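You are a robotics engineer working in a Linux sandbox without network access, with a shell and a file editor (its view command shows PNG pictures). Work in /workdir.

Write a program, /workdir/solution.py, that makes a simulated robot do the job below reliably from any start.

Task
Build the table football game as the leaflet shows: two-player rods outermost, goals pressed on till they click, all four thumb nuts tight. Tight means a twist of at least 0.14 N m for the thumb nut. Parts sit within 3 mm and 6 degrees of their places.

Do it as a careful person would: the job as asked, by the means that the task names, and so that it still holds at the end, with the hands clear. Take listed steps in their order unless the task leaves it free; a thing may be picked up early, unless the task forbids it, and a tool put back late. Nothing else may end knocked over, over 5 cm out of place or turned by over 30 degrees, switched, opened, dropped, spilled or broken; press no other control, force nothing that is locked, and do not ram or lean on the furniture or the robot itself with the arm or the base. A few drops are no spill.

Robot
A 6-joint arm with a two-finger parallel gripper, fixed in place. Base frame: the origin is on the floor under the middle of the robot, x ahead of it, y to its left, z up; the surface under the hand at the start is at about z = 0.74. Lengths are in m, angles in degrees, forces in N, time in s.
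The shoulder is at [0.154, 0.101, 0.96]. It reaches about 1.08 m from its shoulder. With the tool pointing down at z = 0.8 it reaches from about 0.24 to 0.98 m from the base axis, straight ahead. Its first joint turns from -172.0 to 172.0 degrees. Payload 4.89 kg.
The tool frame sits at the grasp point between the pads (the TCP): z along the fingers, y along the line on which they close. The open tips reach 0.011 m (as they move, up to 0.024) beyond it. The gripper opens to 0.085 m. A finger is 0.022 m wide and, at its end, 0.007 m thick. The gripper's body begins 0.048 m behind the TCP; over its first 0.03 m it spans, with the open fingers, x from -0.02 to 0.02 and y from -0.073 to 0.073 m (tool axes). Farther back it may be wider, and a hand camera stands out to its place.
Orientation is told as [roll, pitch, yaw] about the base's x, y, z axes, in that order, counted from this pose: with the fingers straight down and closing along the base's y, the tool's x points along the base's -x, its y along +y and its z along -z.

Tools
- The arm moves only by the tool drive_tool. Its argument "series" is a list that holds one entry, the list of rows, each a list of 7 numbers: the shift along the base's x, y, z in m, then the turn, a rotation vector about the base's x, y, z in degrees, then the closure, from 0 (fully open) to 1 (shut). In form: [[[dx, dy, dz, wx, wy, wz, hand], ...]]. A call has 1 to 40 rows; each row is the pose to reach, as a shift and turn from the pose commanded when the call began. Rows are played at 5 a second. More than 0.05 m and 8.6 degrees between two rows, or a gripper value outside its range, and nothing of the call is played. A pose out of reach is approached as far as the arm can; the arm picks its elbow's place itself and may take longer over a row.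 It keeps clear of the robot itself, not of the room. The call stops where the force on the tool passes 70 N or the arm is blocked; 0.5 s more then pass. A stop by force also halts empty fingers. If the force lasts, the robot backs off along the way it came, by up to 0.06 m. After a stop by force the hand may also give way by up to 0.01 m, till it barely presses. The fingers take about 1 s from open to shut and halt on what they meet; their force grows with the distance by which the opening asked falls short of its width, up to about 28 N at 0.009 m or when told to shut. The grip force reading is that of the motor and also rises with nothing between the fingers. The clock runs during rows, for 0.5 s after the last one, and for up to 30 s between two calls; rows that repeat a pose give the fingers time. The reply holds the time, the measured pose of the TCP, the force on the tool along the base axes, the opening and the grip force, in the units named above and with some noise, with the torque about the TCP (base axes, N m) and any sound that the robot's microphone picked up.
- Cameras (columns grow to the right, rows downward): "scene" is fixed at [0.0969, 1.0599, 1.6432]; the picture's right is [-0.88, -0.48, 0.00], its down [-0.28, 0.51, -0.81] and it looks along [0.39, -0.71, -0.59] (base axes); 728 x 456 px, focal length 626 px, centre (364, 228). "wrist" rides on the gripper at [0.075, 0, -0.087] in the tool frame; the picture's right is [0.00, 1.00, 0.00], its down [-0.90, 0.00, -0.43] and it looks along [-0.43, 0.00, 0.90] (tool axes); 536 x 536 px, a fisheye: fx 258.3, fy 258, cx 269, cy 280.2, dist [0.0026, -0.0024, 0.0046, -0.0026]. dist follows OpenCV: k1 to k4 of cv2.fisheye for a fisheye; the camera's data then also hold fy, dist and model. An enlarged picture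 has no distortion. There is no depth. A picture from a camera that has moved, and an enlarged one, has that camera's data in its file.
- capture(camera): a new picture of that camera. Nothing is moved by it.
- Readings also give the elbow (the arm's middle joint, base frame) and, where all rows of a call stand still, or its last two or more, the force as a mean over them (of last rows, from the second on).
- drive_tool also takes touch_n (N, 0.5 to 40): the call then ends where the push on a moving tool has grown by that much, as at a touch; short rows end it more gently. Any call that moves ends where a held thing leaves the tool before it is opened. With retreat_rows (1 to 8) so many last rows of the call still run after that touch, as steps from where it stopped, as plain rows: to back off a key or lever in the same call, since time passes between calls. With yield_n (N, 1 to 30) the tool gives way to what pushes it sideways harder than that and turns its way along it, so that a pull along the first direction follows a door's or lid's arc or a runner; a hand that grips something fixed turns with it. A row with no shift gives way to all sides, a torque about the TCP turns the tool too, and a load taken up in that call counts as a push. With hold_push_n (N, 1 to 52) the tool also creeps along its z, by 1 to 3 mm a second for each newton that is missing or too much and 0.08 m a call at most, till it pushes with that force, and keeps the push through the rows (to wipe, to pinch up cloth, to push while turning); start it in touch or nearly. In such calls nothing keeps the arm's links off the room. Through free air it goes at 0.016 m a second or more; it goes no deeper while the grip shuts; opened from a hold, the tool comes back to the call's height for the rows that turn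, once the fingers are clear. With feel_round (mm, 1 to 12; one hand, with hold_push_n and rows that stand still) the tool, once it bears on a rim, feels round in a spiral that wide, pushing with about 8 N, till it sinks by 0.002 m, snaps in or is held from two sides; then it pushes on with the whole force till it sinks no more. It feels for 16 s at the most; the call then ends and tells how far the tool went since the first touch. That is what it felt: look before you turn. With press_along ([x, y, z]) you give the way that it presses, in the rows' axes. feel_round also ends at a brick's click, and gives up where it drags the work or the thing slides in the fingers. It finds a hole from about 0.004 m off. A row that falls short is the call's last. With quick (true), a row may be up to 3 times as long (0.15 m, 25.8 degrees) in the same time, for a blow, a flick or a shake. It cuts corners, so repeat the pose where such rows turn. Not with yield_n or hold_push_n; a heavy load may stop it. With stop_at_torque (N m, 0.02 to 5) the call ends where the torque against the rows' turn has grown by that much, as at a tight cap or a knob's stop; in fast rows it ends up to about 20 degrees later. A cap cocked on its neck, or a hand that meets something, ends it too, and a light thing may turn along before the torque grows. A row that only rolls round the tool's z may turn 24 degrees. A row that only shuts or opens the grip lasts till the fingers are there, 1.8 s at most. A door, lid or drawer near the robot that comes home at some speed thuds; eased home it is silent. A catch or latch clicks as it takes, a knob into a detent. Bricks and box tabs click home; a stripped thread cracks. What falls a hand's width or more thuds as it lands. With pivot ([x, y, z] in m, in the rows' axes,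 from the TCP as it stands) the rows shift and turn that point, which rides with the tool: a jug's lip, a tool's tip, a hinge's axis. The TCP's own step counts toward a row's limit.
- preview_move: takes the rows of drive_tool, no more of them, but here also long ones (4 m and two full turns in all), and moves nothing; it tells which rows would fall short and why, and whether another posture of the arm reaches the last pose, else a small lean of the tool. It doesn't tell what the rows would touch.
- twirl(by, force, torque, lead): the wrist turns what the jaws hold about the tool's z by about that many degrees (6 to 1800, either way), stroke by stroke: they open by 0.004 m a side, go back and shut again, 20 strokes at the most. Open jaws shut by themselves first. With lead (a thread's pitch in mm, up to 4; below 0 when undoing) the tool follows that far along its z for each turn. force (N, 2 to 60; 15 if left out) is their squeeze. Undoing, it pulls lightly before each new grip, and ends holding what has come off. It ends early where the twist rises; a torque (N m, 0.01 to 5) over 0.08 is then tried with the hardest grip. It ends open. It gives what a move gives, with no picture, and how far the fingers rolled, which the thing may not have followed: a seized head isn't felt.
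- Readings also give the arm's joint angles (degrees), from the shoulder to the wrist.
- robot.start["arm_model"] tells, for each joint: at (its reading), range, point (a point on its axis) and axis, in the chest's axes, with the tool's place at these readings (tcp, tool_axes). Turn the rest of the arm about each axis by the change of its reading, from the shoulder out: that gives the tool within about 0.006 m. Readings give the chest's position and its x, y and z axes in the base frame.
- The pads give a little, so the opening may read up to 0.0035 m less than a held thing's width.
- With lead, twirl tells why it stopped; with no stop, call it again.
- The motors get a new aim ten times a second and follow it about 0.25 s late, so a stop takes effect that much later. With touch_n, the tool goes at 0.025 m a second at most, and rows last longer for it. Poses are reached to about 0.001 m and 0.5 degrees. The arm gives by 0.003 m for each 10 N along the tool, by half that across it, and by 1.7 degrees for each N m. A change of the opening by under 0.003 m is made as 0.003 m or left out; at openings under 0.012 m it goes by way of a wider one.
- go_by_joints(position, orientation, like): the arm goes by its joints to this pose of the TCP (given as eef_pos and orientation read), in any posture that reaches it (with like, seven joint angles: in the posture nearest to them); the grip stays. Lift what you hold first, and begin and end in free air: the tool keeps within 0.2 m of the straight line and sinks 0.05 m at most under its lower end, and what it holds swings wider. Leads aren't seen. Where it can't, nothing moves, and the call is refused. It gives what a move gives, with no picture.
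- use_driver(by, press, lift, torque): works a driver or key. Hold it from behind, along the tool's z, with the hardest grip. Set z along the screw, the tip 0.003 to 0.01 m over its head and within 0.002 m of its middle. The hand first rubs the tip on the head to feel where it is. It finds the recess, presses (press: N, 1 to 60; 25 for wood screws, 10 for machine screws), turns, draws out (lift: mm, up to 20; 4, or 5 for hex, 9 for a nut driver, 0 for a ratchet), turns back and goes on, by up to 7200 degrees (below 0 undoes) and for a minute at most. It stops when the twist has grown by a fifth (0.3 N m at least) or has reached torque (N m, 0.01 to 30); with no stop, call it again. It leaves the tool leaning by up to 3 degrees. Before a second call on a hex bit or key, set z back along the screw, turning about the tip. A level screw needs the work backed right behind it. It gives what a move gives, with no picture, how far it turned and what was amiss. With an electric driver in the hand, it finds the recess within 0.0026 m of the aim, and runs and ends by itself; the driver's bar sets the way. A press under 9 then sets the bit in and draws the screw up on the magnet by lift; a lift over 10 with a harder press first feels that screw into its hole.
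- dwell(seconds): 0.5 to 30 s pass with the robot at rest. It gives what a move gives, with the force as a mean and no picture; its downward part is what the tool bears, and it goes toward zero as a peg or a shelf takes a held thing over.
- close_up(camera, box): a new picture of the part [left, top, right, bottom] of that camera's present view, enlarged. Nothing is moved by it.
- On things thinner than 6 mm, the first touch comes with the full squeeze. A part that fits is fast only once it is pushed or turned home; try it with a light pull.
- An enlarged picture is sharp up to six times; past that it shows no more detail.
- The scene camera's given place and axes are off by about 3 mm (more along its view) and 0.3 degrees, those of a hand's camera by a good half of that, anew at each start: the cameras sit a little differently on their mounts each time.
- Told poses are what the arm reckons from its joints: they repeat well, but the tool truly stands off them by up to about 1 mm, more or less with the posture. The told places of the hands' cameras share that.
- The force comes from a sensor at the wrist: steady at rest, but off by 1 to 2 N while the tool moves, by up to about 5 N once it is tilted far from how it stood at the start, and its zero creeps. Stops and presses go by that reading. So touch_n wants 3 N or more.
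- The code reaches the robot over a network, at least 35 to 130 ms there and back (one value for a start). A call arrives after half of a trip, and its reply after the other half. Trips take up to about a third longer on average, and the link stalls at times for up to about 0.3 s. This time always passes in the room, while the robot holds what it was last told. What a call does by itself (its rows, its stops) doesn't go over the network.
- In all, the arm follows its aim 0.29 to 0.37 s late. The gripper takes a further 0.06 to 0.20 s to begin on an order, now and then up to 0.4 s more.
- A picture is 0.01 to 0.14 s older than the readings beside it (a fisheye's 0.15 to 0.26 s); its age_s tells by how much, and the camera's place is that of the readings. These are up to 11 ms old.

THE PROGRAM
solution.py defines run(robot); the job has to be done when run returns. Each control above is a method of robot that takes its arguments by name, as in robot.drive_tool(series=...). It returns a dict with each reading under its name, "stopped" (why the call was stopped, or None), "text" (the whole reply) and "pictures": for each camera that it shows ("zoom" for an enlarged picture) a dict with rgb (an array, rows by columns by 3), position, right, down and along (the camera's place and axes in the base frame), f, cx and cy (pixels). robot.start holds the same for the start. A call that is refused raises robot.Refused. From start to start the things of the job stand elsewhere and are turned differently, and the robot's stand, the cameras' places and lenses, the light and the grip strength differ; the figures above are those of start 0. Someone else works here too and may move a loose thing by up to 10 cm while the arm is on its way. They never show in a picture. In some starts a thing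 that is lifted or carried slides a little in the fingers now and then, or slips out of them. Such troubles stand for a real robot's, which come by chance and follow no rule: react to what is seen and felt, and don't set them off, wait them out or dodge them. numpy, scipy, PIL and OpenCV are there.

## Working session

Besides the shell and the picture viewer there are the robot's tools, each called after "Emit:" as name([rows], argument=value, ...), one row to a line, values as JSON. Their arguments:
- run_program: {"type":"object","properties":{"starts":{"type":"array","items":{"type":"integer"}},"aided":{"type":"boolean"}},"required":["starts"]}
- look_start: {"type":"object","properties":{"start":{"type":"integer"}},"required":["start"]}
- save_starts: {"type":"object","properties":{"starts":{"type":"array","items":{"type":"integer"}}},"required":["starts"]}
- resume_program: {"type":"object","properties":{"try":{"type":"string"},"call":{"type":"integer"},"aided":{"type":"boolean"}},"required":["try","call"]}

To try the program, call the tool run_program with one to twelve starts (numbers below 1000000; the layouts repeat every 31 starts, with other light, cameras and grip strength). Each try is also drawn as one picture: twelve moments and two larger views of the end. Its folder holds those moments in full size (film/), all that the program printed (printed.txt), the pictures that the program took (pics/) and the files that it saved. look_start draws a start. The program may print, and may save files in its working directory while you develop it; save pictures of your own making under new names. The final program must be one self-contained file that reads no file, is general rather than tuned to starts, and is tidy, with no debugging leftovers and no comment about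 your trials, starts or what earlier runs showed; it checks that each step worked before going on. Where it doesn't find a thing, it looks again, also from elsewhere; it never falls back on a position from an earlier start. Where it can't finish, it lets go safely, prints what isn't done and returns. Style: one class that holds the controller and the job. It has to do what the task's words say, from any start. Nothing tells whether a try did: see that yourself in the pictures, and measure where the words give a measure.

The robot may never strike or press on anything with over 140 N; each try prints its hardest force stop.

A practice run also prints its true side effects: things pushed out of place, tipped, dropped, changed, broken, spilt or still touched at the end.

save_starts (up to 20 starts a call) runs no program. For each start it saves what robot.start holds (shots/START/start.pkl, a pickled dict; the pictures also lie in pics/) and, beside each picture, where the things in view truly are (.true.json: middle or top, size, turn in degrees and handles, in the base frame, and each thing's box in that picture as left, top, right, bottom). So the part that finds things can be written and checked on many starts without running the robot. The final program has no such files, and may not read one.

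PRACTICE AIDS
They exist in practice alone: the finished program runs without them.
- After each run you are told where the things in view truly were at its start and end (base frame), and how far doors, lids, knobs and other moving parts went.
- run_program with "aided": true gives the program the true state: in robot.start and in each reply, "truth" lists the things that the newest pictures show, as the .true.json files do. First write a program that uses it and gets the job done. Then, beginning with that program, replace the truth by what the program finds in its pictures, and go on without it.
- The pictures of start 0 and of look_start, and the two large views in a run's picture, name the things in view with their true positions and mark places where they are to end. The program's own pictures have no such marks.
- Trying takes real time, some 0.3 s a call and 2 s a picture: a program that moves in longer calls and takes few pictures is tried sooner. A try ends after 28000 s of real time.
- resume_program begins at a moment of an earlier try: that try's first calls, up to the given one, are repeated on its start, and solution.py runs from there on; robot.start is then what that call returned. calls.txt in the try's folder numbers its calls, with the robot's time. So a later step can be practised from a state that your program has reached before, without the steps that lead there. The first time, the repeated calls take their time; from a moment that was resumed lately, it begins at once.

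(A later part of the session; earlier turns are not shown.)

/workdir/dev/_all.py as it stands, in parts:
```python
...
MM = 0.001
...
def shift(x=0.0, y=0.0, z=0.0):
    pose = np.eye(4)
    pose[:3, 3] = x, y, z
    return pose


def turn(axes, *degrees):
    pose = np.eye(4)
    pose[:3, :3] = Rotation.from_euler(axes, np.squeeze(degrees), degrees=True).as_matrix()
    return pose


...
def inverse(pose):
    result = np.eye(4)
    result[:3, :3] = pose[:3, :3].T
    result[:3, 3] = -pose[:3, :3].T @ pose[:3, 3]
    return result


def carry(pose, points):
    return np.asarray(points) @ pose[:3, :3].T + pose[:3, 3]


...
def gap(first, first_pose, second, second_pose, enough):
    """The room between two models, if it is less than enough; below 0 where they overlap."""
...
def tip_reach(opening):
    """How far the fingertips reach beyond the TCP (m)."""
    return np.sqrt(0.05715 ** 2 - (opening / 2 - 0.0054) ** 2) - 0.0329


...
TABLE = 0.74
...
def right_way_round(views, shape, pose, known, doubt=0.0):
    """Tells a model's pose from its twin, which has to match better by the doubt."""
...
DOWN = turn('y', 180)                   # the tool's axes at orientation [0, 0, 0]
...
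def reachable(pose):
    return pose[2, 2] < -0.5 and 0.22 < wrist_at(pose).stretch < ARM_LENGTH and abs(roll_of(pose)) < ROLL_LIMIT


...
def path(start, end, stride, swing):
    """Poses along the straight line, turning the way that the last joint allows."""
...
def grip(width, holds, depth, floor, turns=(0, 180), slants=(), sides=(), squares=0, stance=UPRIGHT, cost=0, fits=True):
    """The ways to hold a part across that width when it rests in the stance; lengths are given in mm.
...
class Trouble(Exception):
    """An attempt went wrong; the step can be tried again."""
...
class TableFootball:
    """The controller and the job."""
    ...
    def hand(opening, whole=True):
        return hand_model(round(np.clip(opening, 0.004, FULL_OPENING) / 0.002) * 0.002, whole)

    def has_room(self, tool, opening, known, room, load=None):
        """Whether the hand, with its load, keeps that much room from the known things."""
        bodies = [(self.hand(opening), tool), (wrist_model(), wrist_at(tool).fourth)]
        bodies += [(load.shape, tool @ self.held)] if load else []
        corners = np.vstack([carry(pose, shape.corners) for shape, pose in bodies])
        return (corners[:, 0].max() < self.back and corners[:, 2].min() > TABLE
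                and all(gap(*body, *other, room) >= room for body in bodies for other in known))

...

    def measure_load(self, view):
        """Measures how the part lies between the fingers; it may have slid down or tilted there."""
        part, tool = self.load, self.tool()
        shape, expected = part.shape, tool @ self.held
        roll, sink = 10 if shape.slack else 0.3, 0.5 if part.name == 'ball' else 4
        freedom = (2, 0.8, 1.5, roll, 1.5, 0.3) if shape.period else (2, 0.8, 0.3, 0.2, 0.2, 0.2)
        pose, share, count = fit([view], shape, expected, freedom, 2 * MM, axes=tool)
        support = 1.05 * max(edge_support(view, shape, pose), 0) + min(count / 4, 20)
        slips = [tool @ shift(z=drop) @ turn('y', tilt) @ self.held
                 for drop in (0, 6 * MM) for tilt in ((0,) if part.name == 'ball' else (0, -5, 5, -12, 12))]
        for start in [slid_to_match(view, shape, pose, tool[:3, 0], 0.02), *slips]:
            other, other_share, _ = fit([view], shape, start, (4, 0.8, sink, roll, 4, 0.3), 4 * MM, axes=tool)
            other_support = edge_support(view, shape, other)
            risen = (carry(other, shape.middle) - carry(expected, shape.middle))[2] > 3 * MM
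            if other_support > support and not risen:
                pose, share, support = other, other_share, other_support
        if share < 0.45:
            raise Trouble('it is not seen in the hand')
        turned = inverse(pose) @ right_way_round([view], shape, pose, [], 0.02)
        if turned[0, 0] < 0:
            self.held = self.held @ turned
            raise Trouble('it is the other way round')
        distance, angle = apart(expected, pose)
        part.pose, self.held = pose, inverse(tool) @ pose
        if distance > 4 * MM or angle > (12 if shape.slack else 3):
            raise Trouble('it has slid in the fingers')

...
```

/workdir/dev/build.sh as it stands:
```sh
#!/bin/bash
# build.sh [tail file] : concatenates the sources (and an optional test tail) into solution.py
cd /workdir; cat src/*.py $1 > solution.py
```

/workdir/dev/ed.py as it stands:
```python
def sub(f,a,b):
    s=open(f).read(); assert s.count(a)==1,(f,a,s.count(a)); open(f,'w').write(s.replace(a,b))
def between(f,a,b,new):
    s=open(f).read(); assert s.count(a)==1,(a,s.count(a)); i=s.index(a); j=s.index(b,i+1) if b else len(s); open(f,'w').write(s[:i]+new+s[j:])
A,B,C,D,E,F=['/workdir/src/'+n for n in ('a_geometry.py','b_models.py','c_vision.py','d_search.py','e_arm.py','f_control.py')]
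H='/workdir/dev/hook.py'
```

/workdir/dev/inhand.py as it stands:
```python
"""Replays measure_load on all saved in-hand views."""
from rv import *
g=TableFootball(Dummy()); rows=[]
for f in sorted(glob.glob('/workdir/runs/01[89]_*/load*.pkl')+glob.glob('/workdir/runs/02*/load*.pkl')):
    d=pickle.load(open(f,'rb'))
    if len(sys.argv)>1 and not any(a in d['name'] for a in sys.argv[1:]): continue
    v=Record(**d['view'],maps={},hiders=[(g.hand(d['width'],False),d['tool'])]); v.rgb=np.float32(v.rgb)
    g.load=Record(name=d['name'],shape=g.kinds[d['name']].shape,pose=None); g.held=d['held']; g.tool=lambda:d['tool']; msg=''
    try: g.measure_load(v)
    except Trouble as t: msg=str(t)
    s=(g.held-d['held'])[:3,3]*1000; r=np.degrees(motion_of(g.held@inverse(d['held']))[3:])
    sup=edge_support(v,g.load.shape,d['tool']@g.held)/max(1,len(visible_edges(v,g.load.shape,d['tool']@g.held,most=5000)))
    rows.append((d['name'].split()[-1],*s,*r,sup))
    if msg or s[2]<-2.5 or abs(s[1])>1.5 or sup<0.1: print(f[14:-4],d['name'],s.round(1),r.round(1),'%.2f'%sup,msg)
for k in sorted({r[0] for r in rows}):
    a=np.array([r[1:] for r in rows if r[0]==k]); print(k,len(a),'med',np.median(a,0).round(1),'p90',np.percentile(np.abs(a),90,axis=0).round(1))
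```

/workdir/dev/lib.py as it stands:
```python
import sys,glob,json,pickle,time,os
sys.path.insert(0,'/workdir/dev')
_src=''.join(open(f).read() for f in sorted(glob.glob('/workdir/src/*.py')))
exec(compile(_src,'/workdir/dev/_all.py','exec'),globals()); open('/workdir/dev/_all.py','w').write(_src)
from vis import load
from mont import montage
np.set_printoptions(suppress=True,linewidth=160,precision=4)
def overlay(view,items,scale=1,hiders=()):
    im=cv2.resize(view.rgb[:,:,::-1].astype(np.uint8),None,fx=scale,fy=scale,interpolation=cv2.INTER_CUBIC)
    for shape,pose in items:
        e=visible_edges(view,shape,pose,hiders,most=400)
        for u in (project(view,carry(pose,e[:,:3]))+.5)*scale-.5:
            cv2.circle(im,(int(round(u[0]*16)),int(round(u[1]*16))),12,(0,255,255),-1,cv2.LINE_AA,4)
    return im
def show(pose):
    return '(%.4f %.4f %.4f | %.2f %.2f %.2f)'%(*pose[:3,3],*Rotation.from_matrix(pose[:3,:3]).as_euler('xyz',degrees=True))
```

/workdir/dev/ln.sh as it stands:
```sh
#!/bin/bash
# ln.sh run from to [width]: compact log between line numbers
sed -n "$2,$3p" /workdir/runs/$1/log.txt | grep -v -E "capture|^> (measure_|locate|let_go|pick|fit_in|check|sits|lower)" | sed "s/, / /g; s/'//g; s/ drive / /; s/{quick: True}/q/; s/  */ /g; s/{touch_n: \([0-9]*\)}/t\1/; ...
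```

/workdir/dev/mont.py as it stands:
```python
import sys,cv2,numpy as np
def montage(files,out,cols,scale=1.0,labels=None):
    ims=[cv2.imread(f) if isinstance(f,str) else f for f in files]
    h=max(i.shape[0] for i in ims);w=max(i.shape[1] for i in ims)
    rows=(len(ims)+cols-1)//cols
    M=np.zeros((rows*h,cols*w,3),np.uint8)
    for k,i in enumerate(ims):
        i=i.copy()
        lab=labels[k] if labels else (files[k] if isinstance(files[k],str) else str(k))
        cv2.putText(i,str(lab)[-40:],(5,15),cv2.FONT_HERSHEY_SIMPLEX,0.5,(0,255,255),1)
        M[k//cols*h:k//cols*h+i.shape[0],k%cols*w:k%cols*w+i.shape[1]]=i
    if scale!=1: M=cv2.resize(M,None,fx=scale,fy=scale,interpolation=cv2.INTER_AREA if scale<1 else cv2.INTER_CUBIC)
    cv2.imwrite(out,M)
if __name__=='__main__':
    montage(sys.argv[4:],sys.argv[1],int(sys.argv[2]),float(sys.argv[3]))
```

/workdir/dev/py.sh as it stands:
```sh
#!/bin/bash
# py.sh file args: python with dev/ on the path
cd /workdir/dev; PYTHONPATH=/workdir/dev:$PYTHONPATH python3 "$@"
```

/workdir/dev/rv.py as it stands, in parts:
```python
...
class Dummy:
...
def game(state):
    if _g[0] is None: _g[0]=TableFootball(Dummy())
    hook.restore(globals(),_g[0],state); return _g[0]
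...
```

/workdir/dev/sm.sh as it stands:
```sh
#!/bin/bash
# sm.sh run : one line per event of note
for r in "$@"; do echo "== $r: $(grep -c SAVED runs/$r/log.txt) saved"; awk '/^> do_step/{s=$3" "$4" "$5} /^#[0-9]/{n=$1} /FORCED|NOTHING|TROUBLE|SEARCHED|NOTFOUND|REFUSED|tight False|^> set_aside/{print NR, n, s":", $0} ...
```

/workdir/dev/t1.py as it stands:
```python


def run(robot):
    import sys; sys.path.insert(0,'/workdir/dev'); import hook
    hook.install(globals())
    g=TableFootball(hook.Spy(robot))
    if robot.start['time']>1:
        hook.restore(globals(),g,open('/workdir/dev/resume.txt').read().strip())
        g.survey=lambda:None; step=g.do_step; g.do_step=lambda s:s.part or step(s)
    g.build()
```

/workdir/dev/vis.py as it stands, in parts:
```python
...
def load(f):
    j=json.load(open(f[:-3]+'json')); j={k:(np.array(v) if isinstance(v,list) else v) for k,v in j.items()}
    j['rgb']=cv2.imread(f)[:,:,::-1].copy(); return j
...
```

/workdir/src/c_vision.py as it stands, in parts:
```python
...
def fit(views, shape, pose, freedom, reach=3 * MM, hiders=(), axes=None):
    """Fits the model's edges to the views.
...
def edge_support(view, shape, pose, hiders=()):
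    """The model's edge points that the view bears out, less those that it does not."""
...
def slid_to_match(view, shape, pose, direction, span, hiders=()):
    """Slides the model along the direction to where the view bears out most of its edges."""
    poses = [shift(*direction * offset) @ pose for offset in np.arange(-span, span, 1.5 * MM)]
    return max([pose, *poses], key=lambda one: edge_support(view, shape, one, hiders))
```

```bash
cd /workdir/dev; cat > /tmp/t.py <<'EOF'
from rv import *
import lib
g=TableFootball(Dummy()); ims=[]
for f in sorted(glob.glob('/workdir/runs/01[89]_*/load*.pkl')+glob.glob('/workdir/runs/02*/load*.pkl')):
    d=pickle.load(open(f,'rb'))
    if d['name']!='ball': continue
    v=Record(**d['view'],maps={},hiders=[(g.hand(d['width'],False),d['tool'])]); v.rgb=np.float32(v.rgb)
    sh=g.kinds['ball'].shape; out=f[14:-4]
    for shaded in (False,True):
        sh.shaded=shaded; rs=[]
        for x in (0,-3,3):
            p,s,n=fit([v],sh,d['tool']@shift(x=x*MM)@d['held'],(3,.8,.5,.2,.2,.2),2*MM,axes=d['tool']); rs.append((s,*((inverse(d['tool'])@p-d['held'])[:2,3]*1000)))
        out+='  | %.2f %.1f %.1f'%max(rs)
    print(out)
EOF
./py.sh /tmp/t.py
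```

```text
018_start11/load093  | 0.74 -2.0 -0.3  | 0.78 -1.7 -0.2
018_start12/load085  | 0.73 0.3 0.7  | 0.80 0.6 0.7
018_start12/load089  | 0.68 -0.3 0.6  | 0.74 0.2 0.7
018_start13/load078  | 0.71 -1.5 0.3  | 0.75 -1.1 0.3
018_start13/load098  | 0.85 -1.6 0.3  | 0.92 -1.2 0.4
018_start5/load080  | 0.79 0.6 0.4  | 0.82 0.9 0.5
018_start5/load084  | 0.82 0.9 0.3  | 0.71 1.3 0.3
019_start10/load084  | 0.78 -1.9 -0.5  | 0.92 -1.6 -0.4
019_start10/load088  | 0.76 -1.1 -0.1  | 0.84 -1.0 -0.2
019_start17/load086  | 0.79 -0.2 -0.1  | 0.89 0.2 -0.1
019_start17/load090  | 0.96 -0.6 0.4  | 0.96 -0.3 0.4
019_start9/load087  | 0.71 -2.0 0.6  | 0.77 -1.7 0.6
019_start9/load091  | 0.88 -0.7 0.3  | 0.85 -0.3 0.4
020_start11/load121  | 0.75 -1.9 -0.1  | 0.75 -1.6 -0.1
020_start11/load146  | 0.84 -0.6 -0.4  | 0.96 -0.3 -0.4
020_start14/load159  | 0.83 -1.4 -0.7  | 0.83 -1.1 -0.7
020_start14/load163  | 0.79 -2.3 -0.9  | 0.69 -1.9 -1.0
020_start16/load129  | 0.80 0.5 1.4  | 0.87 0.9 1.4
020_start16/load140  | 0.53 -3.3 0.9  | 0.48 -3.1 1.3
020_start9/load120  | 0.62 -1.1 0.8  | 0.86 -0.7 0.8
```

```bash
cd /workdir/dev; cat > /tmp/e6.py <<'EOF'
from ed import *
between(F,'    def measure_load(self','        turned = inverse(pose) @ right_way_round([view], shape, pose, [], 0.02)','''    def measure_load(self, view):
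        """Measures how the part lies between the fingers; it may have slid down or tilted there."""
        part, tool = self.load, self.tool()
        shape, expected, ball = part.shape, tool @ self.held, part.name == 'ball'
        roll = 10 if shape.slack else 0.3
        freedom = (2, 0.8, 1.5, roll, 1.5, 0.3) if shape.period else (2, 0.8, 0.3, 0.2, 0.2, 0.2)
        pose, share, _ = fit([view], shape, expected, freedom, 2 * MM, axes=tool)
        support = edge_support(view, shape, pose)
        support += 0.05 * abs(support) + (5 if ball else 20)
        slips = ([shift(x=by * MM) for by in (-3, 3)] if ball else
                 [shift(z=drop * MM) @ turn('y', tilt) for drop in (0, 6) for tilt in (0, -5, 5, -12, 12)])
        for start in [slid_to_match(view, shape, pose, tool[:3, 0], 0.02), *(tool @ slip @ self.held for slip in slips)]:
            other, other_share, _ = fit([view], shape, start, freedom if ball else (4, 0.8, 4, roll, 4, 0.3),
                                        (2 if ball else 4) * MM, axes=tool)
            other_support = edge_support(view, shape, other)
            risen = (carry(other, shape.middle) - carry(expected, shape.middle))[2] > 3 * MM
            if other_support > support and not risen:
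                pose, share, support = other, other_share, other_support
        if share < (0.3 if ball else 0.45):
            raise Trouble('it is not seen in the hand')
''')
EOF
./py.sh /tmp/e6.py; time ./py.sh inhand.py ball nut bar; ./build.sh dev/t1.py
```

```text
018_start11/load076 thumb nut [0.6 0.1 2.3] [ 0.1  3.3 -0. ] 0.51 it has slid in the fingers
018_start9/load065 thumb nut [ 1.  -0.6 -0. ] [-0.1 -0.   0. ] 0.09 
019_start16/load077 red score bar [-0.9  1.1  0.2] [ 0.1 -2.3 -0.2] 0.06 
020_start16/load140 ball [-3.1  1.3 -0. ] [-0. -0.  0.] -0.06 
ball 20 med [-0.8  0.4 -0.  -0.  -0.   0.   0.5] p90 [1.7 1.  0.1 0.  0.  0.  0.7]
bar 23 med [-0.4  0.6  0.2  0.1  0.1 -0.   0.5] p90 [1.7 1.  1.5 0.2 1.4 0.4 0.6]
nut 52 med [ 0.6  0.2 -0.1 -0.   0.  -0.   0.5] p90 [1.9 0.7 0.2 0.1 0.1 0.  0.7]
real	0m51.204s
user	1m22.242s
sys	0m0.489s
```

Emit:
run_program(starts=[15,18,19,31,32,33,34,35])

```text
start 15: the program ran to its end; ended at 1603 s after 509 calls; force stops 0; side effects: none; picture: runs/021_start15/film.png
truly, at the start (base frame, m): end wall middle [0.666, -0.483, 0.768], turned 91.0 degrees; side wall middle [0.619, -0.569, 0.773], turned -20.0 degrees; top rail middle [0.582, -0.672, 0.769], turned -20.0 degrees; red score bar middle [0.68, 0.345, 0.753], turned 22.0 degrees; small white ball middle [0.501, 0.41, 0.75], turned -6.0 degrees; end wall middle [0.414, -0.265, 0.768], turned 2.0 degrees; side wall middle [0.6, -0.622, 0.773], turned -20.0 degrees; top rail middle [0.564, -0.723, 0.769], turned -20.0 degrees; blue score bar middle [0.429, 0.274, 0.753], turned -173.0 degrees; small white ball middle [0.799, -0.024, 0.75], turned 1.0 degrees; red two-player rod middle [0.648, 0.116, 0.78], turned -92.0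 degrees; blue three-player rod middle [0.651, 0.216, 0.78], turned -92.0 degrees; red three-player rod middle [0.647, 0.066, 0.78], turned -92.0 degrees; blue two-player rod middle [0.649, 0.166, 0.78], turned -92.0 degrees; red goal middle [0.589, 0.318, 0.757], turned 75.0 degrees; blue goal middle [0.412, 0.426, 0.757], turned -112.0 degrees
truly, at the end (base frame, m): end wall middle [0.663, -0.355, 0.788], turned 90.0 degrees; side wall middle [0.575, -0.21, 0.785], turned 90.0 degrees; top rail middle [0.751, -0.211, 0.815], turned 90.0 degrees; red score bar middle [0.664, -0.065, 0.823], turned -90.0 degrees; small white ball middle [0.575, -0.211, 0.828], turned -97.0 degrees; end wall middle [0.663, -0.065, 0.788], turned -90.0 degrees; side wall middle [0.751, -0.21, 0.785], turned -90.0 degrees; top rail middle [0.575, -0.211, 0.815], turned 90.0 degrees; blue score bar middle [0.663, -0.355, 0.823], turned -90.0 degrees; small white ball middle [0.751, -0.211, 0.828], turned -44.0 degrees; red two-player rod middle [0.638, -0.115, 0.793], turned -90.0 degrees; blue three-player rod middle [0.688, -0.178, 0.793], turned 90.0 degrees; red three-player rod middle [0.638, -0.242, 0.793], turned -90.0 degrees; blue two-player rod middle [0.689, -0.306, 0.793], turned 90.0 degrees; red goal middle [0.663, -0.036, 0.777], turned -90.0 degrees; thumb nut middle [0.751, -0.355, 0.826], turned 128.0 degrees
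end wall: it has slid in the fingers
Not done: []

start 18: the program ran to its end; ended at 1567 s after 510 calls; force stops 0; side effects: none; picture: runs/021_start18/film.png
truly, at the start (base frame, m): end wall middle [1.043, -0.271, 0.768], turned -9.0 degrees; side wall middle [0.667, -0.499, 0.773], turned -1.0 degrees; top rail middle [0.666, -0.609, 0.769], turned -1.0 degrees; red score bar middle [0.541, 0.528, 0.753], turned -77.0 degrees; small white ball middle [0.686, 0.479, 0.75], turned 59.0 degrees; end wall middle [0.728, -0.398, 0.768], turned 91.0 degrees; side wall middle [0.667, -0.555, 0.773], turned -1.0 degrees; top rail middle [0.666, -0.663, 0.769], turned -1.0 degrees; blue score bar middle [0.684, 0.395, 0.753], turned -136.0 degrees; small white ball middle [0.797, 0.556, 0.75], turned 158.0 degrees; red two-player rod middle [0.783, 0.213, 0.78], turned -90.0 degrees; blue three-player rod middle [0.784, 0.313, 0.78], turned -90.0 degrees; red three-player rod middle [0.783, 0.163, 0.78], turned -90.0 degrees; blue two-player rod middle [0.783, 0.263, 0.78], turned -90.0 degrees; red goal middle [0.597, 0.326, 0.757], turned 179.0 degrees; blue goal middle [0.792, 0.425, 0.757], turned -104.0 degrees
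truly, at the end (base frame, m): end wall middle [0.764, -0.256, 0.788], turned 90.0 degrees; side wall middle [0.851, -0.11, 0.785], turned -90.0 degrees; top rail middle [0.852, -0.111, 0.815], turned 90.0 degrees; red score bar middle [0.763, 0.034, 0.823], turned -90.0 degrees; small white ball middle [0.852, -0.111, 0.828], turned -33.0 degrees; end wall middle [0.763, 0.034, 0.788], turned -90.0 degrees; side wall middle [0.676, -0.111, 0.785], turned 90.0 degrees; top rail middle [0.676, -0.111, 0.815], turned 90.0 degrees; blue score bar middle [0.764, -0.255, 0.823], turned -90.0 degrees; small white ball middle [0.676, -0.111, 0.828], turned 109.0 degrees; red two-player rod middle [0.738, -0.015, 0.793], turned -90.0 degrees; blue three-player rod middle [0.789, -0.078, 0.793], turned 90.0 degrees; red three-player rod middle [0.739, -0.142, 0.793], turned -90.0 degrees; blue two-player rod middle [0.789, -0.206, 0.793], turned 90.0 degrees; red goal middle [0.763, 0.063, 0.777], turned -90.0 degrees; blue goal middle [0.764, -0.284, 0.777], turned -90.0 degrees
Not done: []

start 19: the program ran to its end; ended at 1602 s after 555 calls; force stops 0; side effects: none; picture: runs/021_start19/film.png
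truly, at the start (base frame, m): end wall middle [0.676, -0.374, 0.768], turned 99.0 degrees; side wall middle [0.62, -0.466, 0.773], turned 9.0 degrees; top rail middle [0.637, -0.575, 0.769], turned 9.0 degrees; red score bar middle [0.65, 0.479, 0.753], turned 70.0 degrees; small white ball middle [0.391, 0.342, 0.75], turned 101.0 degrees; end wall middle [0.97, -0.369, 0.768], turned 15.0 degrees; side wall middle [0.628, -0.522, 0.773], turned 9.0 degrees; top rail middle [0.646, -0.628, 0.769], turned 9.0 degrees; blue score bar middle [0.579, 0.499, 0.753], turned 6.0 degrees; small white ball middle [0.76, 0.551, 0.75], turned 168.0 degrees; red two-player rod middle [0.622, 0.204, 0.78], turned -100.0 degrees; blue three-player rod middle [0.639, 0.302, 0.78], turned -100.0 degrees; red three-player rod middle [0.516, -0.158, 0.768], turned -9.0 degrees; blue two-player rod middle [0.63, 0.253, 0.78], turned -100.0 degrees; red goal middle [0.55, 0.388, 0.757], turned 84.0 degrees; blue goal middle [0.681, 0.402, 0.757], turned -115.0 degrees
truly, at the end (base frame, m): end wall middle [0.664, 0.034, 0.788], turned -90.0 degrees; side wall middle [0.576, -0.112, 0.785], turned 90.0 degrees; top rail middle [0.752, -0.11, 0.815], turned 90.0 degrees; red score bar middle [0.664, 0.034, 0.823], turned -90.0 degrees; small white ball middle [0.576, -0.111, 0.828], turned 60.0 degrees; end wall middle [0.664, -0.256, 0.788], turned 90.0 degrees; side wall middle [0.752, -0.11, 0.785], turned -90.0 degrees; top rail middle [0.576, -0.111, 0.815], turned 90.0 degrees; blue score bar middle [0.665, -0.256, 0.823], turned -90.0 degrees; small white ball middle [0.752, -0.11, 0.828], turned -102.0 degrees; red two-player rod middle [0.638, -0.016, 0.793], turned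 -89.0 degrees; blue three-player rod middle [0.689, -0.079, 0.793], turned 91.0 degrees; red three-player rod middle [0.64, -0.144, 0.793], turned -89.0 degrees; blue two-player rod middle [0.691, -0.207, 0.793], turned 91.0 degrees; red goal middle [0.663, 0.063, 0.777], turned -90.0 degrees; blue goal middle [0.664, -0.284, 0.777], turned -90.0 degrees
side wall: it has slid in the fingers
thumb nut: it has left the fingers
Not done: []

start 31: the program ran to its end; ended at 1514 s after 497 calls; force stops 0; side effects: none; picture: runs/021_start31/film.png
truly, at the start (base frame, m): end wall middle [0.977, -0.25, 0.768], turned 8.0 degrees; side wall middle [0.644, -0.556, 0.773], turned -13.0 degrees; top rail middle [0.62, -0.663, 0.769], turned -13.0 degrees; red score bar middle [0.654, 0.386, 0.753], turned 87.0 degrees; small white ball middle [0.81, 0.277, 0.75], turned 122.0 degrees; end wall middle [0.49, -0.129, 0.768], turned 156.0 degrees; side wall middle [0.632, -0.61, 0.773], turned -13.0 degrees; top rail middle [0.608, -0.716, 0.769], turned -13.0 degrees; blue score bar middle [0.487, 0.428, 0.753], turned -164.0 degrees; small white ball middle [0.785, 0.382, 0.762], turned -95.0 degrees; red two-player rod middle [0.626, 0.142, 0.78], turned -86.0 degrees; blue three-player rod middle [0.62, 0.242, 0.78], turned -86.0 degrees; red three-player rod middle [0.629, 0.092, 0.78], turned -86.0 degrees; blue two-player rod middle [0.667, 0.443, 0.771], turned -92.0 degrees; red goal middle [0.359, 0.271, 0.757], turned 43.0 degrees; blue goal middle [0.669, 0.311, 0.757], turned -88.0 degrees
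truly, at the end (base frame, m): end wall middle [0.664, -0.305, 0.788], turned 90.0 degrees; side wall middle [0.575, -0.16, 0.785], turned 90.0 degrees; top rail middle [0.751, -0.16, 0.815], turned 90.0 degrees; red score bar middle [0.662, -0.015, 0.823], turned -90.0 degrees; small white ball middle [0.576, -0.161, 0.828], turned 120.0 degrees; end wall middle [0.662, -0.015, 0.788], turned -90.0 degrees; side wall middle [0.751, -0.16, 0.785], turned -90.0 degrees; top rail middle [0.576, -0.161, 0.815], turned 90.0 degrees; blue score bar middle [0.664, -0.305, 0.823], turned -90.0 degrees; small white ball middle [0.751, -0.16, 0.828], turned 175.0 degrees; red two-player rod middle [0.638, -0.065, 0.793], turned -90.0 degrees; blue three-player rod middle [0.689, -0.128, 0.793], turned 90.0 degrees; red three-player rod middle [0.638, -0.192, 0.793], turned -90.0 degrees; blue two-player rod middle [0.689, -0.255, 0.793], turned 90.0 degrees; red goal middle [0.662, 0.014, 0.777], turned -90.0 degrees; blue goal middle [0.663, -0.333, 0.777], turned -90.0 degrees
side wall: it has slid in the fingers
Not done: []

start 32: the program ran to its end; ended at 1436 s after 594 calls; force stops 0; side effects: none; picture: runs/021_start32/film.png
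truly, at the start (base frame, m): end wall middle [0.719, -0.3, 0.768], turned 79.0 degrees; side wall middle [0.675, -0.466, 0.773], turned -4.0 degrees; top rail middle [0.667, -0.575, 0.769], turned -4.0 degrees; red score bar middle [0.491, 0.333, 0.753], turned -65.0 degrees; small white ball middle [0.85, 0.387, 0.75], turned 70.0 degrees; end wall middle [0.783, -0.367, 0.768], turned -87.0 degrees; side wall middle [0.671, -0.521, 0.773], turned -4.0 degrees; top rail middle [0.663, -0.629, 0.769], turned -4.0 degrees; blue score bar middle [0.503, 0.431, 0.753], turned -16.0 degrees; small white ball middle [0.743, 0.563, 0.75], turned -177.0 degrees; red two-player rod middle [0.697, 0.25, 0.78], turned -90.0 degrees; blue three-player rod middle [0.697, 0.35, 0.78], turned -90.0 degrees; red three-player rod middle [0.578, 0.179, 0.768], turned -99.0 degrees; blue two-player rod middle [0.697, 0.3, 0.78], turned -90.0 degrees; red goal middle [0.737, 0.465, 0.757], turned 147.0 degrees; blue goal middle [0.618, 0.457, 0.757], turned 163.0 degrees
truly, at the end (base frame, m): end wall middle [0.713, -0.205, 0.788], turned 90.0 degrees; side wall middle [0.801, -0.06, 0.785], turned -90.0 degrees; top rail middle [0.801, -0.059, 0.815], turned 90.0 degrees; red score bar middle [0.491, 0.333, 0.753], turned -65.0 degrees; small white ball middle [0.85, 0.387, 0.75], turned 70.0 degrees; end wall middle [0.712, 0.085, 0.788], turned -90.0 degrees; side wall middle [0.625, -0.061, 0.785], turned 90.0 degrees; top rail middle [0.626, -0.06, 0.815], turned 90.0 degrees; blue score bar middle [0.503, 0.431, 0.753], turned -16.0 degrees; small white ball middle [0.743, 0.563, 0.75], turned -177.0 degrees; red two-player rod middle [0.688, 0.035, 0.793], turned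 -90.0 degrees; blue three-player rod middle [0.739, -0.028, 0.793], turned 90.0 degrees; red three-player rod middle [0.688, -0.092, 0.793], turned -90.0 degrees; blue two-player rod middle [0.74, -0.156, 0.793], turned 90.0 degrees; red goal middle [0.712, 0.114, 0.777], turned -90.0 degrees; blue goal middle [0.714, -0.233, 0.777], turned -90.0 degrees
thumb nut: it is no longer between the fingers
thumb nut: it has left the fingers
thumb nut: it has left the fingers
thumb nut: there is no way to hold it
thumb nut: there is no way to hold it
thumb nut: there is no way to hold it
thumb nut: there is no way to hold it
thumb nut: there is no way to hold it
thumb nut: there is no way to hold it
thumb nut: there is no way to hold it
thumb nut: there is no way to hold it
thumb nut: there is no way to hold it
thumb nut: there is no way to hold it
thumb nut: there is no way to hold it
thumb nut: there is no way to hold it
thumb nut: there is no way to hold it
thumb nut: there is no way to hold it
thumb nut: there is no way to hold it
thumb nut: there is no way to hold it
thumb nut: giving up
Not done: ['thumb nut', 'thumb nut', 'red score bar', 'blue score bar', 'ball', 'ball']

start 33: the program ran to its end; ended at 1635 s after 528 calls; force stops 0; side effects: none; picture: runs/021_start33/film.png
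truly, at the start (base frame, m): end wall middle [0.581, -0.163, 0.768], turned 16.0 degrees; side wall middle [0.655, -0.469, 0.773], turned -2.0 degrees; top rail middle [0.651, -0.578, 0.769], turned -2.0 degrees; red score bar middle [0.798, 0.452, 0.753], turned 28.0 degrees; small white ball middle [0.584, 0.424, 0.75], turned 115.0 degrees; end wall middle [0.717, -0.36, 0.768], turned -97.0 degrees; side wall middle [0.653, -0.524, 0.773], turned -2.0 degrees; top rail middle [0.65, -0.632, 0.769], turned -2.0 degrees; blue score bar middle [0.703, 0.457, 0.753], turned -145.0 degrees; small white ball middle [0.818, 0.454, 0.75], turned -37.0 degrees; red two-player rod middle [0.747, 0.2, 0.78], turned -90.0 degrees; blue three-player rod middle [0.747, 0.3, 0.78], turned -90.0 degrees; red three-player rod middle [0.747, 0.15, 0.78], turned -90.0 degrees; blue two-player rod middle [0.915, 0.369, 0.771], turned 0.0 degrees; red goal middle [0.534, 0.266, 0.757], turned 66.0 degrees; blue goal middle [0.75, 0.365, 0.757], turned -87.0 degrees
truly, at the end (base frame, m): end wall middle [0.763, 0.034, 0.788], turned -90.0 degrees; side wall middle [0.675, -0.11, 0.785], turned 90.0 degrees; top rail middle [0.851, -0.111, 0.815], turned 90.0 degrees; red score bar middle [0.763, 0.034, 0.823], turned -90.0 degrees; small white ball middle [0.851, -0.111, 0.828], turned 25.0 degrees; end wall middle [0.764, -0.255, 0.788], turned 90.0 degrees; side wall middle [0.851, -0.11, 0.785], turned 90.0 degrees; top rail middle [0.675, -0.111, 0.815], turned 90.0 degrees; blue score bar middle [0.763, -0.255, 0.823], turned -90.0 degrees; small white ball middle [0.675, -0.111, 0.828], turned -80.0 degrees; red two-player rod middle [0.737, -0.015, 0.793], turned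 -90.0 degrees; blue three-player rod middle [0.789, -0.078, 0.793], turned 90.0 degrees; red three-player rod middle [0.737, -0.143, 0.793], turned -90.0 degrees; blue two-player rod middle [0.788, -0.206, 0.793], turned 90.0 degrees; red goal middle [0.763, 0.063, 0.777], turned -90.0 degrees; blue goal middle [0.763, -0.284, 0.777], turned -90.0 degrees
red goal: it has slid in the fingers
blue two-player rod: it is no longer between the fingers
Not done: []

start 34: the program ran to its end; ended at 1628 s after 545 calls; force stops 0; side effects: none; picture: runs/021_start34/film.png
truly, at the start (base frame, m): end wall middle [0.608, -0.463, 0.768], turned 72.0 degrees; side wall middle [0.606, -0.567, 0.773], turned -6.0 degrees; top rail middle [0.595, -0.676, 0.769], turned -6.0 degrees; red score bar middle [0.456, 0.247, 0.753], turned 110.0 degrees; small white ball middle [0.675, 0.374, 0.75], turned -142.0 degrees; end wall middle [0.896, -0.535, 0.768], turned 29.0 degrees; side wall middle [0.6, -0.622, 0.773], turned -6.0 degrees; top rail middle [0.589, -0.73, 0.769], turned -6.0 degrees; blue score bar middle [0.523, 0.437, 0.753], turned -126.0 degrees; small white ball middle [0.566, 0.291, 0.75], turned -103.0 degrees; red two-player rod middle [0.622, 0.094, 0.78], turned -91.0 degrees; blue three-player rod middle [0.624, 0.194, 0.78], turned -91.0 degrees; red three-player rod middle [0.621, 0.044, 0.78], turned -91.0 degrees; blue two-player rod middle [0.623, 0.144, 0.78], turned -91.0 degrees; red goal middle [0.328, 0.289, 0.757], turned 70.0 degrees; blue goal middle [0.654, 0.27, 0.757], turned -87.0 degrees
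truly, at the end (base frame, m): end wall middle [0.663, -0.065, 0.788], turned -90.0 degrees; side wall middle [0.575, -0.21, 0.785], turned 90.0 degrees; top rail middle [0.751, -0.21, 0.815], turned 90.0 degrees; red score bar middle [0.664, -0.065, 0.823], turned -90.0 degrees; small white ball middle [0.575, -0.211, 0.828], turned 172.0 degrees; end wall middle [0.663, -0.355, 0.788], turned 90.0 degrees; side wall middle [0.751, -0.21, 0.785], turned -90.0 degrees; top rail middle [0.575, -0.211, 0.815], turned 90.0 degrees; blue score bar middle [0.664, -0.355, 0.823], turned -90.0 degrees; small white ball middle [0.751, -0.21, 0.828], turned 166.0 degrees; red two-player rod middle [0.638, -0.114, 0.793], turned -90.0 degrees; blue three-player rod middle [0.689, -0.178, 0.793], turned 90.0 degrees; red three-player rod middle [0.638, -0.241, 0.793], turned -90.0 degrees; blue two-player rod middle [0.689, -0.306, 0.793], turned 90.0 degrees; red goal middle [0.663, -0.036, 0.777], turned -90.0 degrees; blue goal middle [0.664, -0.383, 0.777], turned -90.0 degrees
end wall: it has slid in the fingers
blue goal: it has left the fingers
blue goal: it is the other way round
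blue goal: it has slid in the fingers
Not done: []

start 35: the program ran to its end; ended at 1843 s after 534 calls; force stops 0; side effects: none; picture: runs/021_start35/film.png
truly, at the start (base frame, m): end wall middle [0.574, -0.196, 0.768], turned 91.0 degrees; side wall middle [0.604, -0.34, 0.773], turned 0.0 degrees; top rail middle [0.605, -0.45, 0.769], turned 0.0 degrees; red score bar middle [0.585, 0.541, 0.753], turned -60.0 degrees; small white ball middle [0.611, 0.683, 0.75], turned -99.0 degrees; end wall middle [0.689, -0.264, 0.768], turned -89.0 degrees; side wall middle [0.605, -0.396, 0.773], turned 0.0 degrees; top rail middle [0.605, -0.504, 0.769], turned 0.0 degrees; blue score bar middle [0.467, 0.599, 0.753], turned -119.0 degrees; small white ball middle [0.719, 0.545, 0.75], turned -144.0 degrees; red two-player rod middle [0.673, 0.35, 0.78], turned -86.0 degrees; blue three-player rod middle [0.666, 0.45, 0.78], turned -86.0 degrees; red three-player rod middle [0.677, 0.3, 0.78], turned -86.0 degrees; blue two-player rod middle [0.67, 0.4, 0.78], turned -86.0 degrees; red goal middle [0.436, 0.466, 0.757], turned -148.0 degrees; blue goal middle [0.507, 0.688, 0.757], turned 70.0 degrees
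truly, at the end (base frame, m): end wall middle [0.662, -0.105, 0.788], turned 90.0 degrees; side wall middle [0.75, 0.04, 0.785], turned -90.0 degrees; top rail middle [0.75, 0.04, 0.815], turned 90.0 degrees; red score bar middle [0.662, 0.185, 0.823], turned -90.0 degrees; small white ball middle [0.75, 0.04, 0.828], turned 170.0 degrees; end wall middle [0.662, 0.185, 0.788], turned -90.0 degrees; side wall middle [0.574, 0.04, 0.785], turned 90.0 degrees; top rail middle [0.574, 0.04, 0.815], turned 90.0 degrees; blue score bar middle [0.662, -0.105, 0.823], turned -90.0 degrees; small white ball middle [0.574, 0.04, 0.828], turned 171.0 degrees; red two-player rod middle [0.637, 0.136, 0.793], turned -90.0 degrees; blue three-player rod middle [0.688, 0.071, 0.793], turned 90.0 degrees; red three-player rod middle [0.636, 0.008, 0.793], turned -90.0 degrees; blue two-player rod middle [0.688, -0.056, 0.793], turned 90.0 degrees; red goal middle [0.662, 0.214, 0.777], turned -90.0 degrees; blue goal middle [0.662, -0.133, 0.777], turned -90.0 degrees
end wall: it has left the fingers
red three-player rod: it has left the fingers
red three-player rod: it has left the fingers
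Not done: []
```

```bash
cd /workdir; cp solution.py dev/sol_021.py; rm -rf dev/src_021; cp -r src dev/src_021; dev/sm.sh 021_start32 | head -16; dev/sm.sh 021_start34 021_start35 | cut -c1-140; ls runs/021_start32/f*.jpg | head -5
```

```text
== 021_start32: 15 saved
605 #296 thumb nut : TROUBLE it is no longer between the fingers
620 #305 thumb nut : SEARCHED (855.3 -147.4 739.6 | -0.10 -0.13 -5.00) share 0.81 n 241 thumb nut v61 cpu 2
638 #312 thumb nut : TROUBLE it has left the fingers
654 #321 thumb nut : SEARCHED (828.8 -197.4 739.5 | -0.12 -0.02 -0.00) share 0.89 n 168 thumb nut v67 cpu 2
668 #326 thumb nut : > set_aside 
741 #368 thumb nut : > set_aside 
743 #369 thumb nut : TROUBLE it has left the fingers
759 #378 thumb nut : SEARCHED (1040.5 -45.0 740.3 | 0.03 -0.06 -5.00) share 0.83 n 284 thumb nut v78 cpu 1
773 #383 thumb nut : > set_aside 
851 #428 thumb nut : SEARCHED (855.4 -147.4 739.4 | -0.13 -0.10 0.01) share 0.81 n 243 thumb nut v88 cpu 2
852 #428 thumb nut : TROUBLE there is no way to hold it
875 #439 thumb nut : SEARCHED (828.7 -197.2 739.9 | -0.17 -0.07 -2.50) share 0.89 n 165 thumb nut v93 cpu 1
876 #439 thumb nut : TROUBLE there is no way to hold it
899 #450 thumb nut : SEARCHED (855.5 -147.3 739.5 | -0.09 -0.19 -5.00) share 0.84 n 242 thumb nut v98 cpu 2
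900 #450 thumb nut : TROUBLE there is no way to hold it
== 021_start34: 21 saved
130 #58 end wall : TROUBLE it has slid in the fingers
189 #92 end wall : > set_aside
351 #180 blue goal : TROUBLE it has left the fingers
387 #203 blue goal : SEARCHED (662.0 -323.6 759.6 | -0.31 -1.34 -90.35) share 0.77 n 711 blue goal v43 cpu 11
406 #211 blue goal : TROUBLE it is the other way round
416 #215 blue goal : TROUBLE it has slid in the fingers
807 #407 thumb nut : > set_aside 
877 #446 thumb nut : > set_aside 
== 021_start35: 21 saved
73 #24 end wall : TROUBLE it has left the fingers
89 #33 end wall : SEARCHED (687.8 -265.4 739.4 | -0.06 -0.38 -88.44) share 0.80 n 1479 end wall v15 cpu 15
396 #203 red three-player rod: TROUBLE it has left the fingers
412 #212 red three-player rod: SEARCHED (703.7 301.9 789.0 | 0.02 0.11 -86.31) share 0.82 n 1203 red three-player rod v43 cpu 22
428 #218 red three-player rod: TROUBLE it has left the fingers
444 #227 red three-player rod: SEARCHED (698.9 302.2 791.6 | 0.05 2.39 -86.05) share 0.66 n 1223 red three-player rod v49 cpu 23
862 #441 thumb nut : > set_aside 
runs/021_start32/f061.jpg
runs/021_start32/f067.jpg
runs/021_start32/f078.jpg
runs/021_start32/f088.jpg
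runs/021_start32/f093.jpg
```

```bash
cd /workdir; dev/ln.sh 021_start32 592 680 130 | grep -v "view"; python3 dev/mont.py dev/m1.png 1 0.8 runs/021_start32/f061.jpg runs/021_start32/f067.jpg; cat > /tmp/t.py <<'EOF'
import pickle,sys; sys.path.insert(0,'/workdir/dev')
from lib import *
d=pickle.load(open('/workdir/runs/021_start32/fall093.pkl','rb'))
for n,p in d['things']:
    if 'nut' in n or n=='board' or 'rod' in n: print(n,show(p))
EOF
dev/py.sh /tmp/t.py
```

```text
SAVED 292 cpu 79
> do_step thumb nut
#293 12 q [919.3 -116.2 852.4] [0.1 0.1 -89.9] F [0.61 -0.22 -0.14] T [0.02 0.05 0.01] w38.5 
 found (919.2 -116.2 740.2 | 0.00 0.00 0.00) share 0.84 n 94
 plan cost 0.0 width 20.0 fits 1 tilt 0 (919.2 -116.2 740.2 | 0.00 0.00 0.00)
#295 15 t7 [919.6 -116.6 767.1] [0.1 0.1 -89.9] F [0.8 0.3 0.0] T [-0.05 0.12 0.02] w38.5 
 preclose (918.5 -115.3 740.2 | -0.00 0.00 -0.00) share 0.07 n 94
TROUBLE it is no longer between the fingers
#297 3 [919.3 -116.0 853.3] [0.2 0.1 -89.9] F [0.7 -0.3 -0.2] T [0.02 0.11 -0.01] w38.5 
> search_for 
#298 13 q [918.9 -124.2 963.6] [2.0 -9.9 -20.1] F [0.32 -0.11 -0.35] T [-0.02 0.04 -0.01] w85.1 
#300 9 q [891.3 -160.5 885.9] [0.0 -0.1 -22.4] F [0.81 -0.51 -0.09] T [0.03 0.09 0.0] w85.1 
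#302 8 q [880.7 -221.0 868.7] [24.7 5.0 -21.3] F [0.52 0.61 0.43] T [-0.15 0.09 0.08] w85.1 
#304 10 q [903.3 -98.9 875.8] [-24.3 -4.9 -21.2] F [0.76 -1.43 -0.25] T [0.16 0.11 -0.13] w85.1 
 SEARCHED (855.3 -147.4 739.6 | -0.10 -0.13 -5.00) share 0.81 n 241 thumb nut v61 cpu 2
> recover
#306 8 [903.4 -98.6 906.0] [-24.3 -4.9 -21.2] F [0.78 -1.06 -0.83] T [0.08 0.08 -0.11] w85.1 
> do_step thumb nut
#307 11 q [883.1 -186.8 852.0] [-0.2 0.0 -59.9] F [1.0 -0.33 0.25] T [0.02 0.15 0.01] w38.1 
 found (883.0 -187.8 740.2 | 0.00 0.00 0.00) share 0.79 n 56
 plan cost 0.0 width 20.0 fits 1 tilt 0 (883.0 -187.8 740.2 | 0.00 0.00 0.00)
#309 15 t7 [883.1 -187.7 767.2] [-0.2 0.0 -59.9] F [0.8 0.0 0.3] T [-0.01 0.12 0.02] w38.1 
 preclose (883.0 -187.8 740.2 | 0.00 0.00 0.00) share 0.00 n 0
#311 2 [883.1 -187.7 767.3] [-0.2 0.0 -59.9] F [0.72 0.05 0.52] T [-0.01 0.07 0.01] w20.4 
#312 18 q [883.1 -187.6 878.1] [-0.1 -0.1 -59.9] F [0.4 0.0 -0.2] T [0.0 0.06 -0.01] w0.0 g32 STOP 5: the held thing left the tool
TROUBLE it has left the fingers
> recover
#313 8 [883.0 -187.6 908.3] [-0.2 0.0 -59.9] F [1.0 -0.4 -0.38] T [0.06 0.17 0.0] w0.0 g32 
> search_for 
#314 10 q [881.9 -195.8 963.4] [2.0 -9.8 -24.9] F [0.68 -0.55 -0.13] T [0.07 0.08 -0.01] w85.1 
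#316 9 q [863.7 -213.7 886.0] [-0.1 -0.1 -26.3] F [1.37 -0.36 -0.08] T [0.0 0.17 0.01] w85.1 
#318 8 q [849.0 -272.6 868.4] [24.4 5.1 -25.2] F [0.73 0.5 0.64] T [-0.12 0.07 0.07] w85.1 
#320 10 q [879.7 -152.9 875.6] [-24.4 -4.9 -25.1] F [1.02 -1.49 -0.17] T [0.14 0.13 -0.12] w85.1 
 SEARCHED (828.8 -197.4 739.5 | -0.12 -0.02 -0.00) share 0.89 n 168 thumb nut v67 cpu 2
> do_step thumb nut
#322 10 q [916.3 -365.7 851.6] [-0.2 -10.0 -45.1] F [0.84 -0.81 -0.29] T [0.06 0.11 -0.03] w38.5 
 found (927.4 -378.1 740.4 | 0.00 0.00 0.00) share 0.83 n 95
 plan cost 11.1 width 20.0 fits 1 tilt 10 (927.4 -378.1 740.4 | 0.00 0.00 0.00)
#324 15 t7 [925.6 -376.9 768.3] [-0.2 -10.0 -45.1] F [0.7 -0.9 0.2] T [0.13 0.09 -0.01] w38.5 
 preclose (927.4 -378.2 740.9 | -0.05 -0.11 0.00) share 0.88 n 94
#326 2 [925.4 -376.9 768.3] [0.3 -10.1 -45.2] F [0.44 -0.67 0.08] T [0.12 0.09 0.0] w20.4 
> set_aside 
#327 11 q [658.1 -328.7 783.2] [-0.1 -10.2 -45.0] F [0.15 -0.61 -0.31] T [0.09 0.08 -0.01] w20.4 
#328 24 t4 [658.2 -328.7 768.2] [-0.1 -10.2 -45.0] F [0.1 -0.8 0.2] T [0.1 0.04 0.0] w20.4 STOP 13
#329 2 [658.3 -328.7 768.2] [-0.1 -10.2 -45.0] F [0.27 -0.85 0.3] T [0.12 0.07 0.0] w30.3 
#330 6 [649.6 -320.3 836.8] [-0.1 -10.2 -45.0] F [0.8 -0.9 -0.4] T [0.11 0.1 -0.03] w30.3 
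> do_step thumb nut
#331 7 q [660.6 -330.1 852.4] [0.1 -0.2 -45.0] F [0.36 -0.02 -0.16] T [0.03 0.05 0.0] w38.5 
 found (660.7 -330.9 740.3 | 0.00 0.00 0.00) share 0.80 n 94
board (0.7135 -0.0607 0.7604 | -0.00 0.00 -89.86)
rod rack (0.7232 0.2749 0.7421 | -0.10 0.04 89.96)
red three-player rod (0.7135 -0.0927 0.8034 | -0.00 0.00 -89.86)
red two-player rod (0.7132 0.0353 0.8034 | -0.00 0.00 -89.86)
blue three-player rod (0.7134 -0.0287 0.8034 | 0.00 -0.00 90.14)
blue two-player rod (0.7137 -0.1567 0.8034 | 0.00 -0.00 90.14)
thumb nut (0.8018 -0.2054 0.8204 | -0.00 -0.00 -179.86)
thumb nut (0.6251 0.0841 0.8204 | -0.00 -0.00 -179.86)
thumb nut (0.8554 -0.1473 0.7394 | 0.00 0.00 0.00)
```

View /workdir/dev/m1.png

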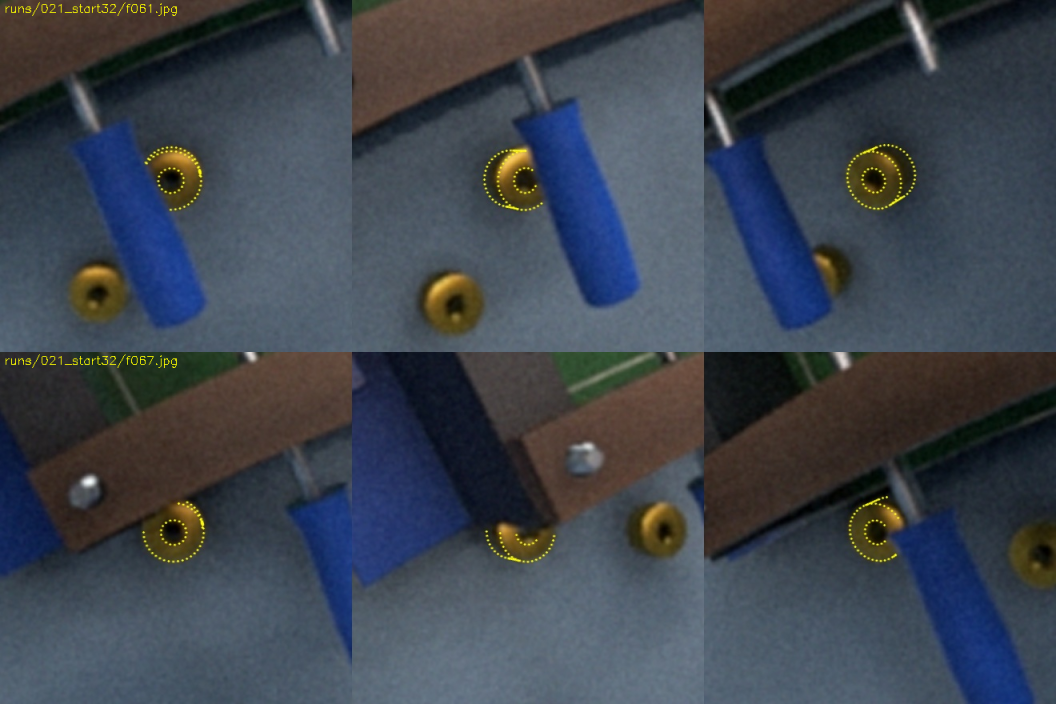

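```bash
cd /workdir/dev; cat > band.py <<'EOF'
"""Which places beside the built game can be served: . present grasps, s richer grasps, d fingertip on top, # none."""
from rv import *
g=game(sys.argv[1]); side=int(sys.argv[2]); sh=g.kinds['thumb nut'].shape
others=[(t.shape,t.pose) for t in g.things if t.name!='thumb nut' or t.seat is not None]
base=[x for x in g.kinds['thumb nut'].grasps if x.cost<5.01 and x.fits]+[x for x in g.kinds['thumb nut'].grasps if x.cost>5 and x.fits]
rich=sorted(grip(20,[(0,0,7)],4,2.5,range(0,360,15),slants=(12,24),sides=[7]),key=lambda x:x.cost)
def ok(tool,w,near,room=1.5*MM):
    hover=tool@shift(z=-0.085)
    return tool[2,2]<-0.55 and all(map(reachable,(tool,hover))) and all(g.has_room(tool@shift(z=-b),w,near,room) for b in (0,.02,.045,.085))
tips=np.array([(x,y,tip_reach(0.004)) for x in (-.011,.011) for y in (-.0075,.0075)])
drags=[]
for yaw,lean,slant in itertools.product(range(0,360,30),(0,15,-15,30,-30,45,-45),(0,15,-15,30,-30)):
    t=turn('yz',lean,yaw)@DOWN@turn('x',slant); p=carry(t,tips); low=p[p[:,2]<p[:,2].min()+1e-4].mean(0)
    drags.append(shift(*-low+[0,0,0.012])@t)
print('board',show(g.pitch.pose))
for y in (113,125,140,155,170,190):
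    row=''
    for x in range(-208,209,16):
        pose=shift(*carry(g.pitch.pose,[x*MM,side*y*MM,0])[:2],TABLE)
        near=sorted([o for o in others if gap(sh,pose,*o,0.15)<0.15],key=lambda o:gap(sh,shift(z=.05)@pose,*o,0.15))
        if any(ok(pose@gr.tool,0.028,near) for gr in base): row+='.'
        elif any(ok(pose@gr.tool,0.028,near) for gr in rich): row+='s'
        elif any(ok(shift(*pose[:3,3])@t,0.004,near) for t in drags): row+='d'
        else: row+='#'
    print(side*y,row,flush=True)
EOF
(timeout 570 ./py.sh band.py ../runs/021_start32/state292.pkl 1 > /tmp/b1.txt & timeout 570 ./py.sh band.py ../runs/021_start32/state292.pkl -1 > /tmp/b2.txt; wait); cat /tmp/b1.txt /tmp/b2.txt
```

```text
board (0.7134 -0.0604 0.7599 | 0.02 0.04 -89.98)
113 ....s##.s##.###.###.###....
125 ........sd#.###.#d#.#ds....
140 .........sd.#s...ss.#d.....
155 .............s.............
170 dd.........................
190 ###........................
board (0.7134 -0.0604 0.7599 | 0.02 0.04 -89.98)
-113 ....###.###.###.##s.d#s....
-125 .....ds.sdd.sds.ss.........
-140 ...........................
-155 ...........................
-170 ...........................
-190 ...........................
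```

```bash
cd /workdir/dev; cat > band.py <<'EOF'
from rv import *
g=game(sys.argv[1]); side=int(sys.argv[2]); sh=g.kinds['thumb nut'].shape
others=[(t.shape,t.pose) for t in g.things if t.name!='thumb nut' or t.seat is not None]
A=range(0,360,15)
def mk(offs,**k):
    out=[]
    for x in grip(20,[(0,0,7)],4,2.5,A,**k):
        for o in offs:
            t=x.tool@shift(y=o*MM); w=0.028+2*abs(o)*MM
            low=carry(t,g.hand(w).corners)[:,2].min(); t=shift(z=max(0,0.0008-low))@t
            if max(0,0.0008-low)<0.004: out.append((x.cost+abs(o)/3,t,w))
    return sorted(out,key=lambda x:x[0])
sets=[('.',mk([0],sides=[4])),('8',mk([0],sides=[8])),('o',mk([7,-7,14,-14],sides=[8])),('O',mk([21,-21,28,-28],sides=[8])),('s',mk([0],sides=[8],slants=(12,24))),('b',mk([10,-10,20,-20],sides=[8],slants=(12,)))]
print([len(s[1]) for s in sets])
def ok(tool,w,near,room=1.5*MM):
    if tool[2,2]>-0.55 or not reachable(tool): return False
    hand=g.hand(w,False)
    if any(gap(hand,tool,*o,room)<room for o in near[:5]): return False
    return reachable(tool@shift(z=-0.085)) and all(g.has_room(tool@shift(z=-b),w,near,room) for b in (0,.02,.045,.085))
for y in (113,125,140):
    row=''
    for x in range(-144,145,16):
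        pose=shift(*carry(g.pitch.pose,[x*MM,side*y*MM,0])[:2],TABLE)
        near=sorted([o for o in others if gap(sh,pose,*o,0.15)<0.15],key=lambda o:gap(sh,shift(z=.06)@pose,*o,0.15))
        row+=next((c for c,s in sets if any(ok(pose@t,w,near) for _,t,w in s)),'#')
    print(side*y,row,flush=True)
EOF
(timeout 570 ./py.sh band.py ../runs/021_start32/state292.pkl 1 > /tmp/b1.txt & timeout 570 ./py.sh band.py ../runs/021_start32/state292.pkl -1 > /tmp/b2.txt; wait); cat /tmp/b1.txt /tmp/b2.txt
```

```text
[696, 648, 2592, 2592, 1752, 5856]
113 ooo.s##.###.##b.oOO
125 ....OOo.oOO.8Oo.oO8
140 .....Oo.oO...Oo.oO.
[696, 648, 2592, 2592, 1752, 5856]
-113 OOo.b##.###.#OO.oo8
-125 .Oo.oO8.8Oo.oo.....
-140 ...................
```

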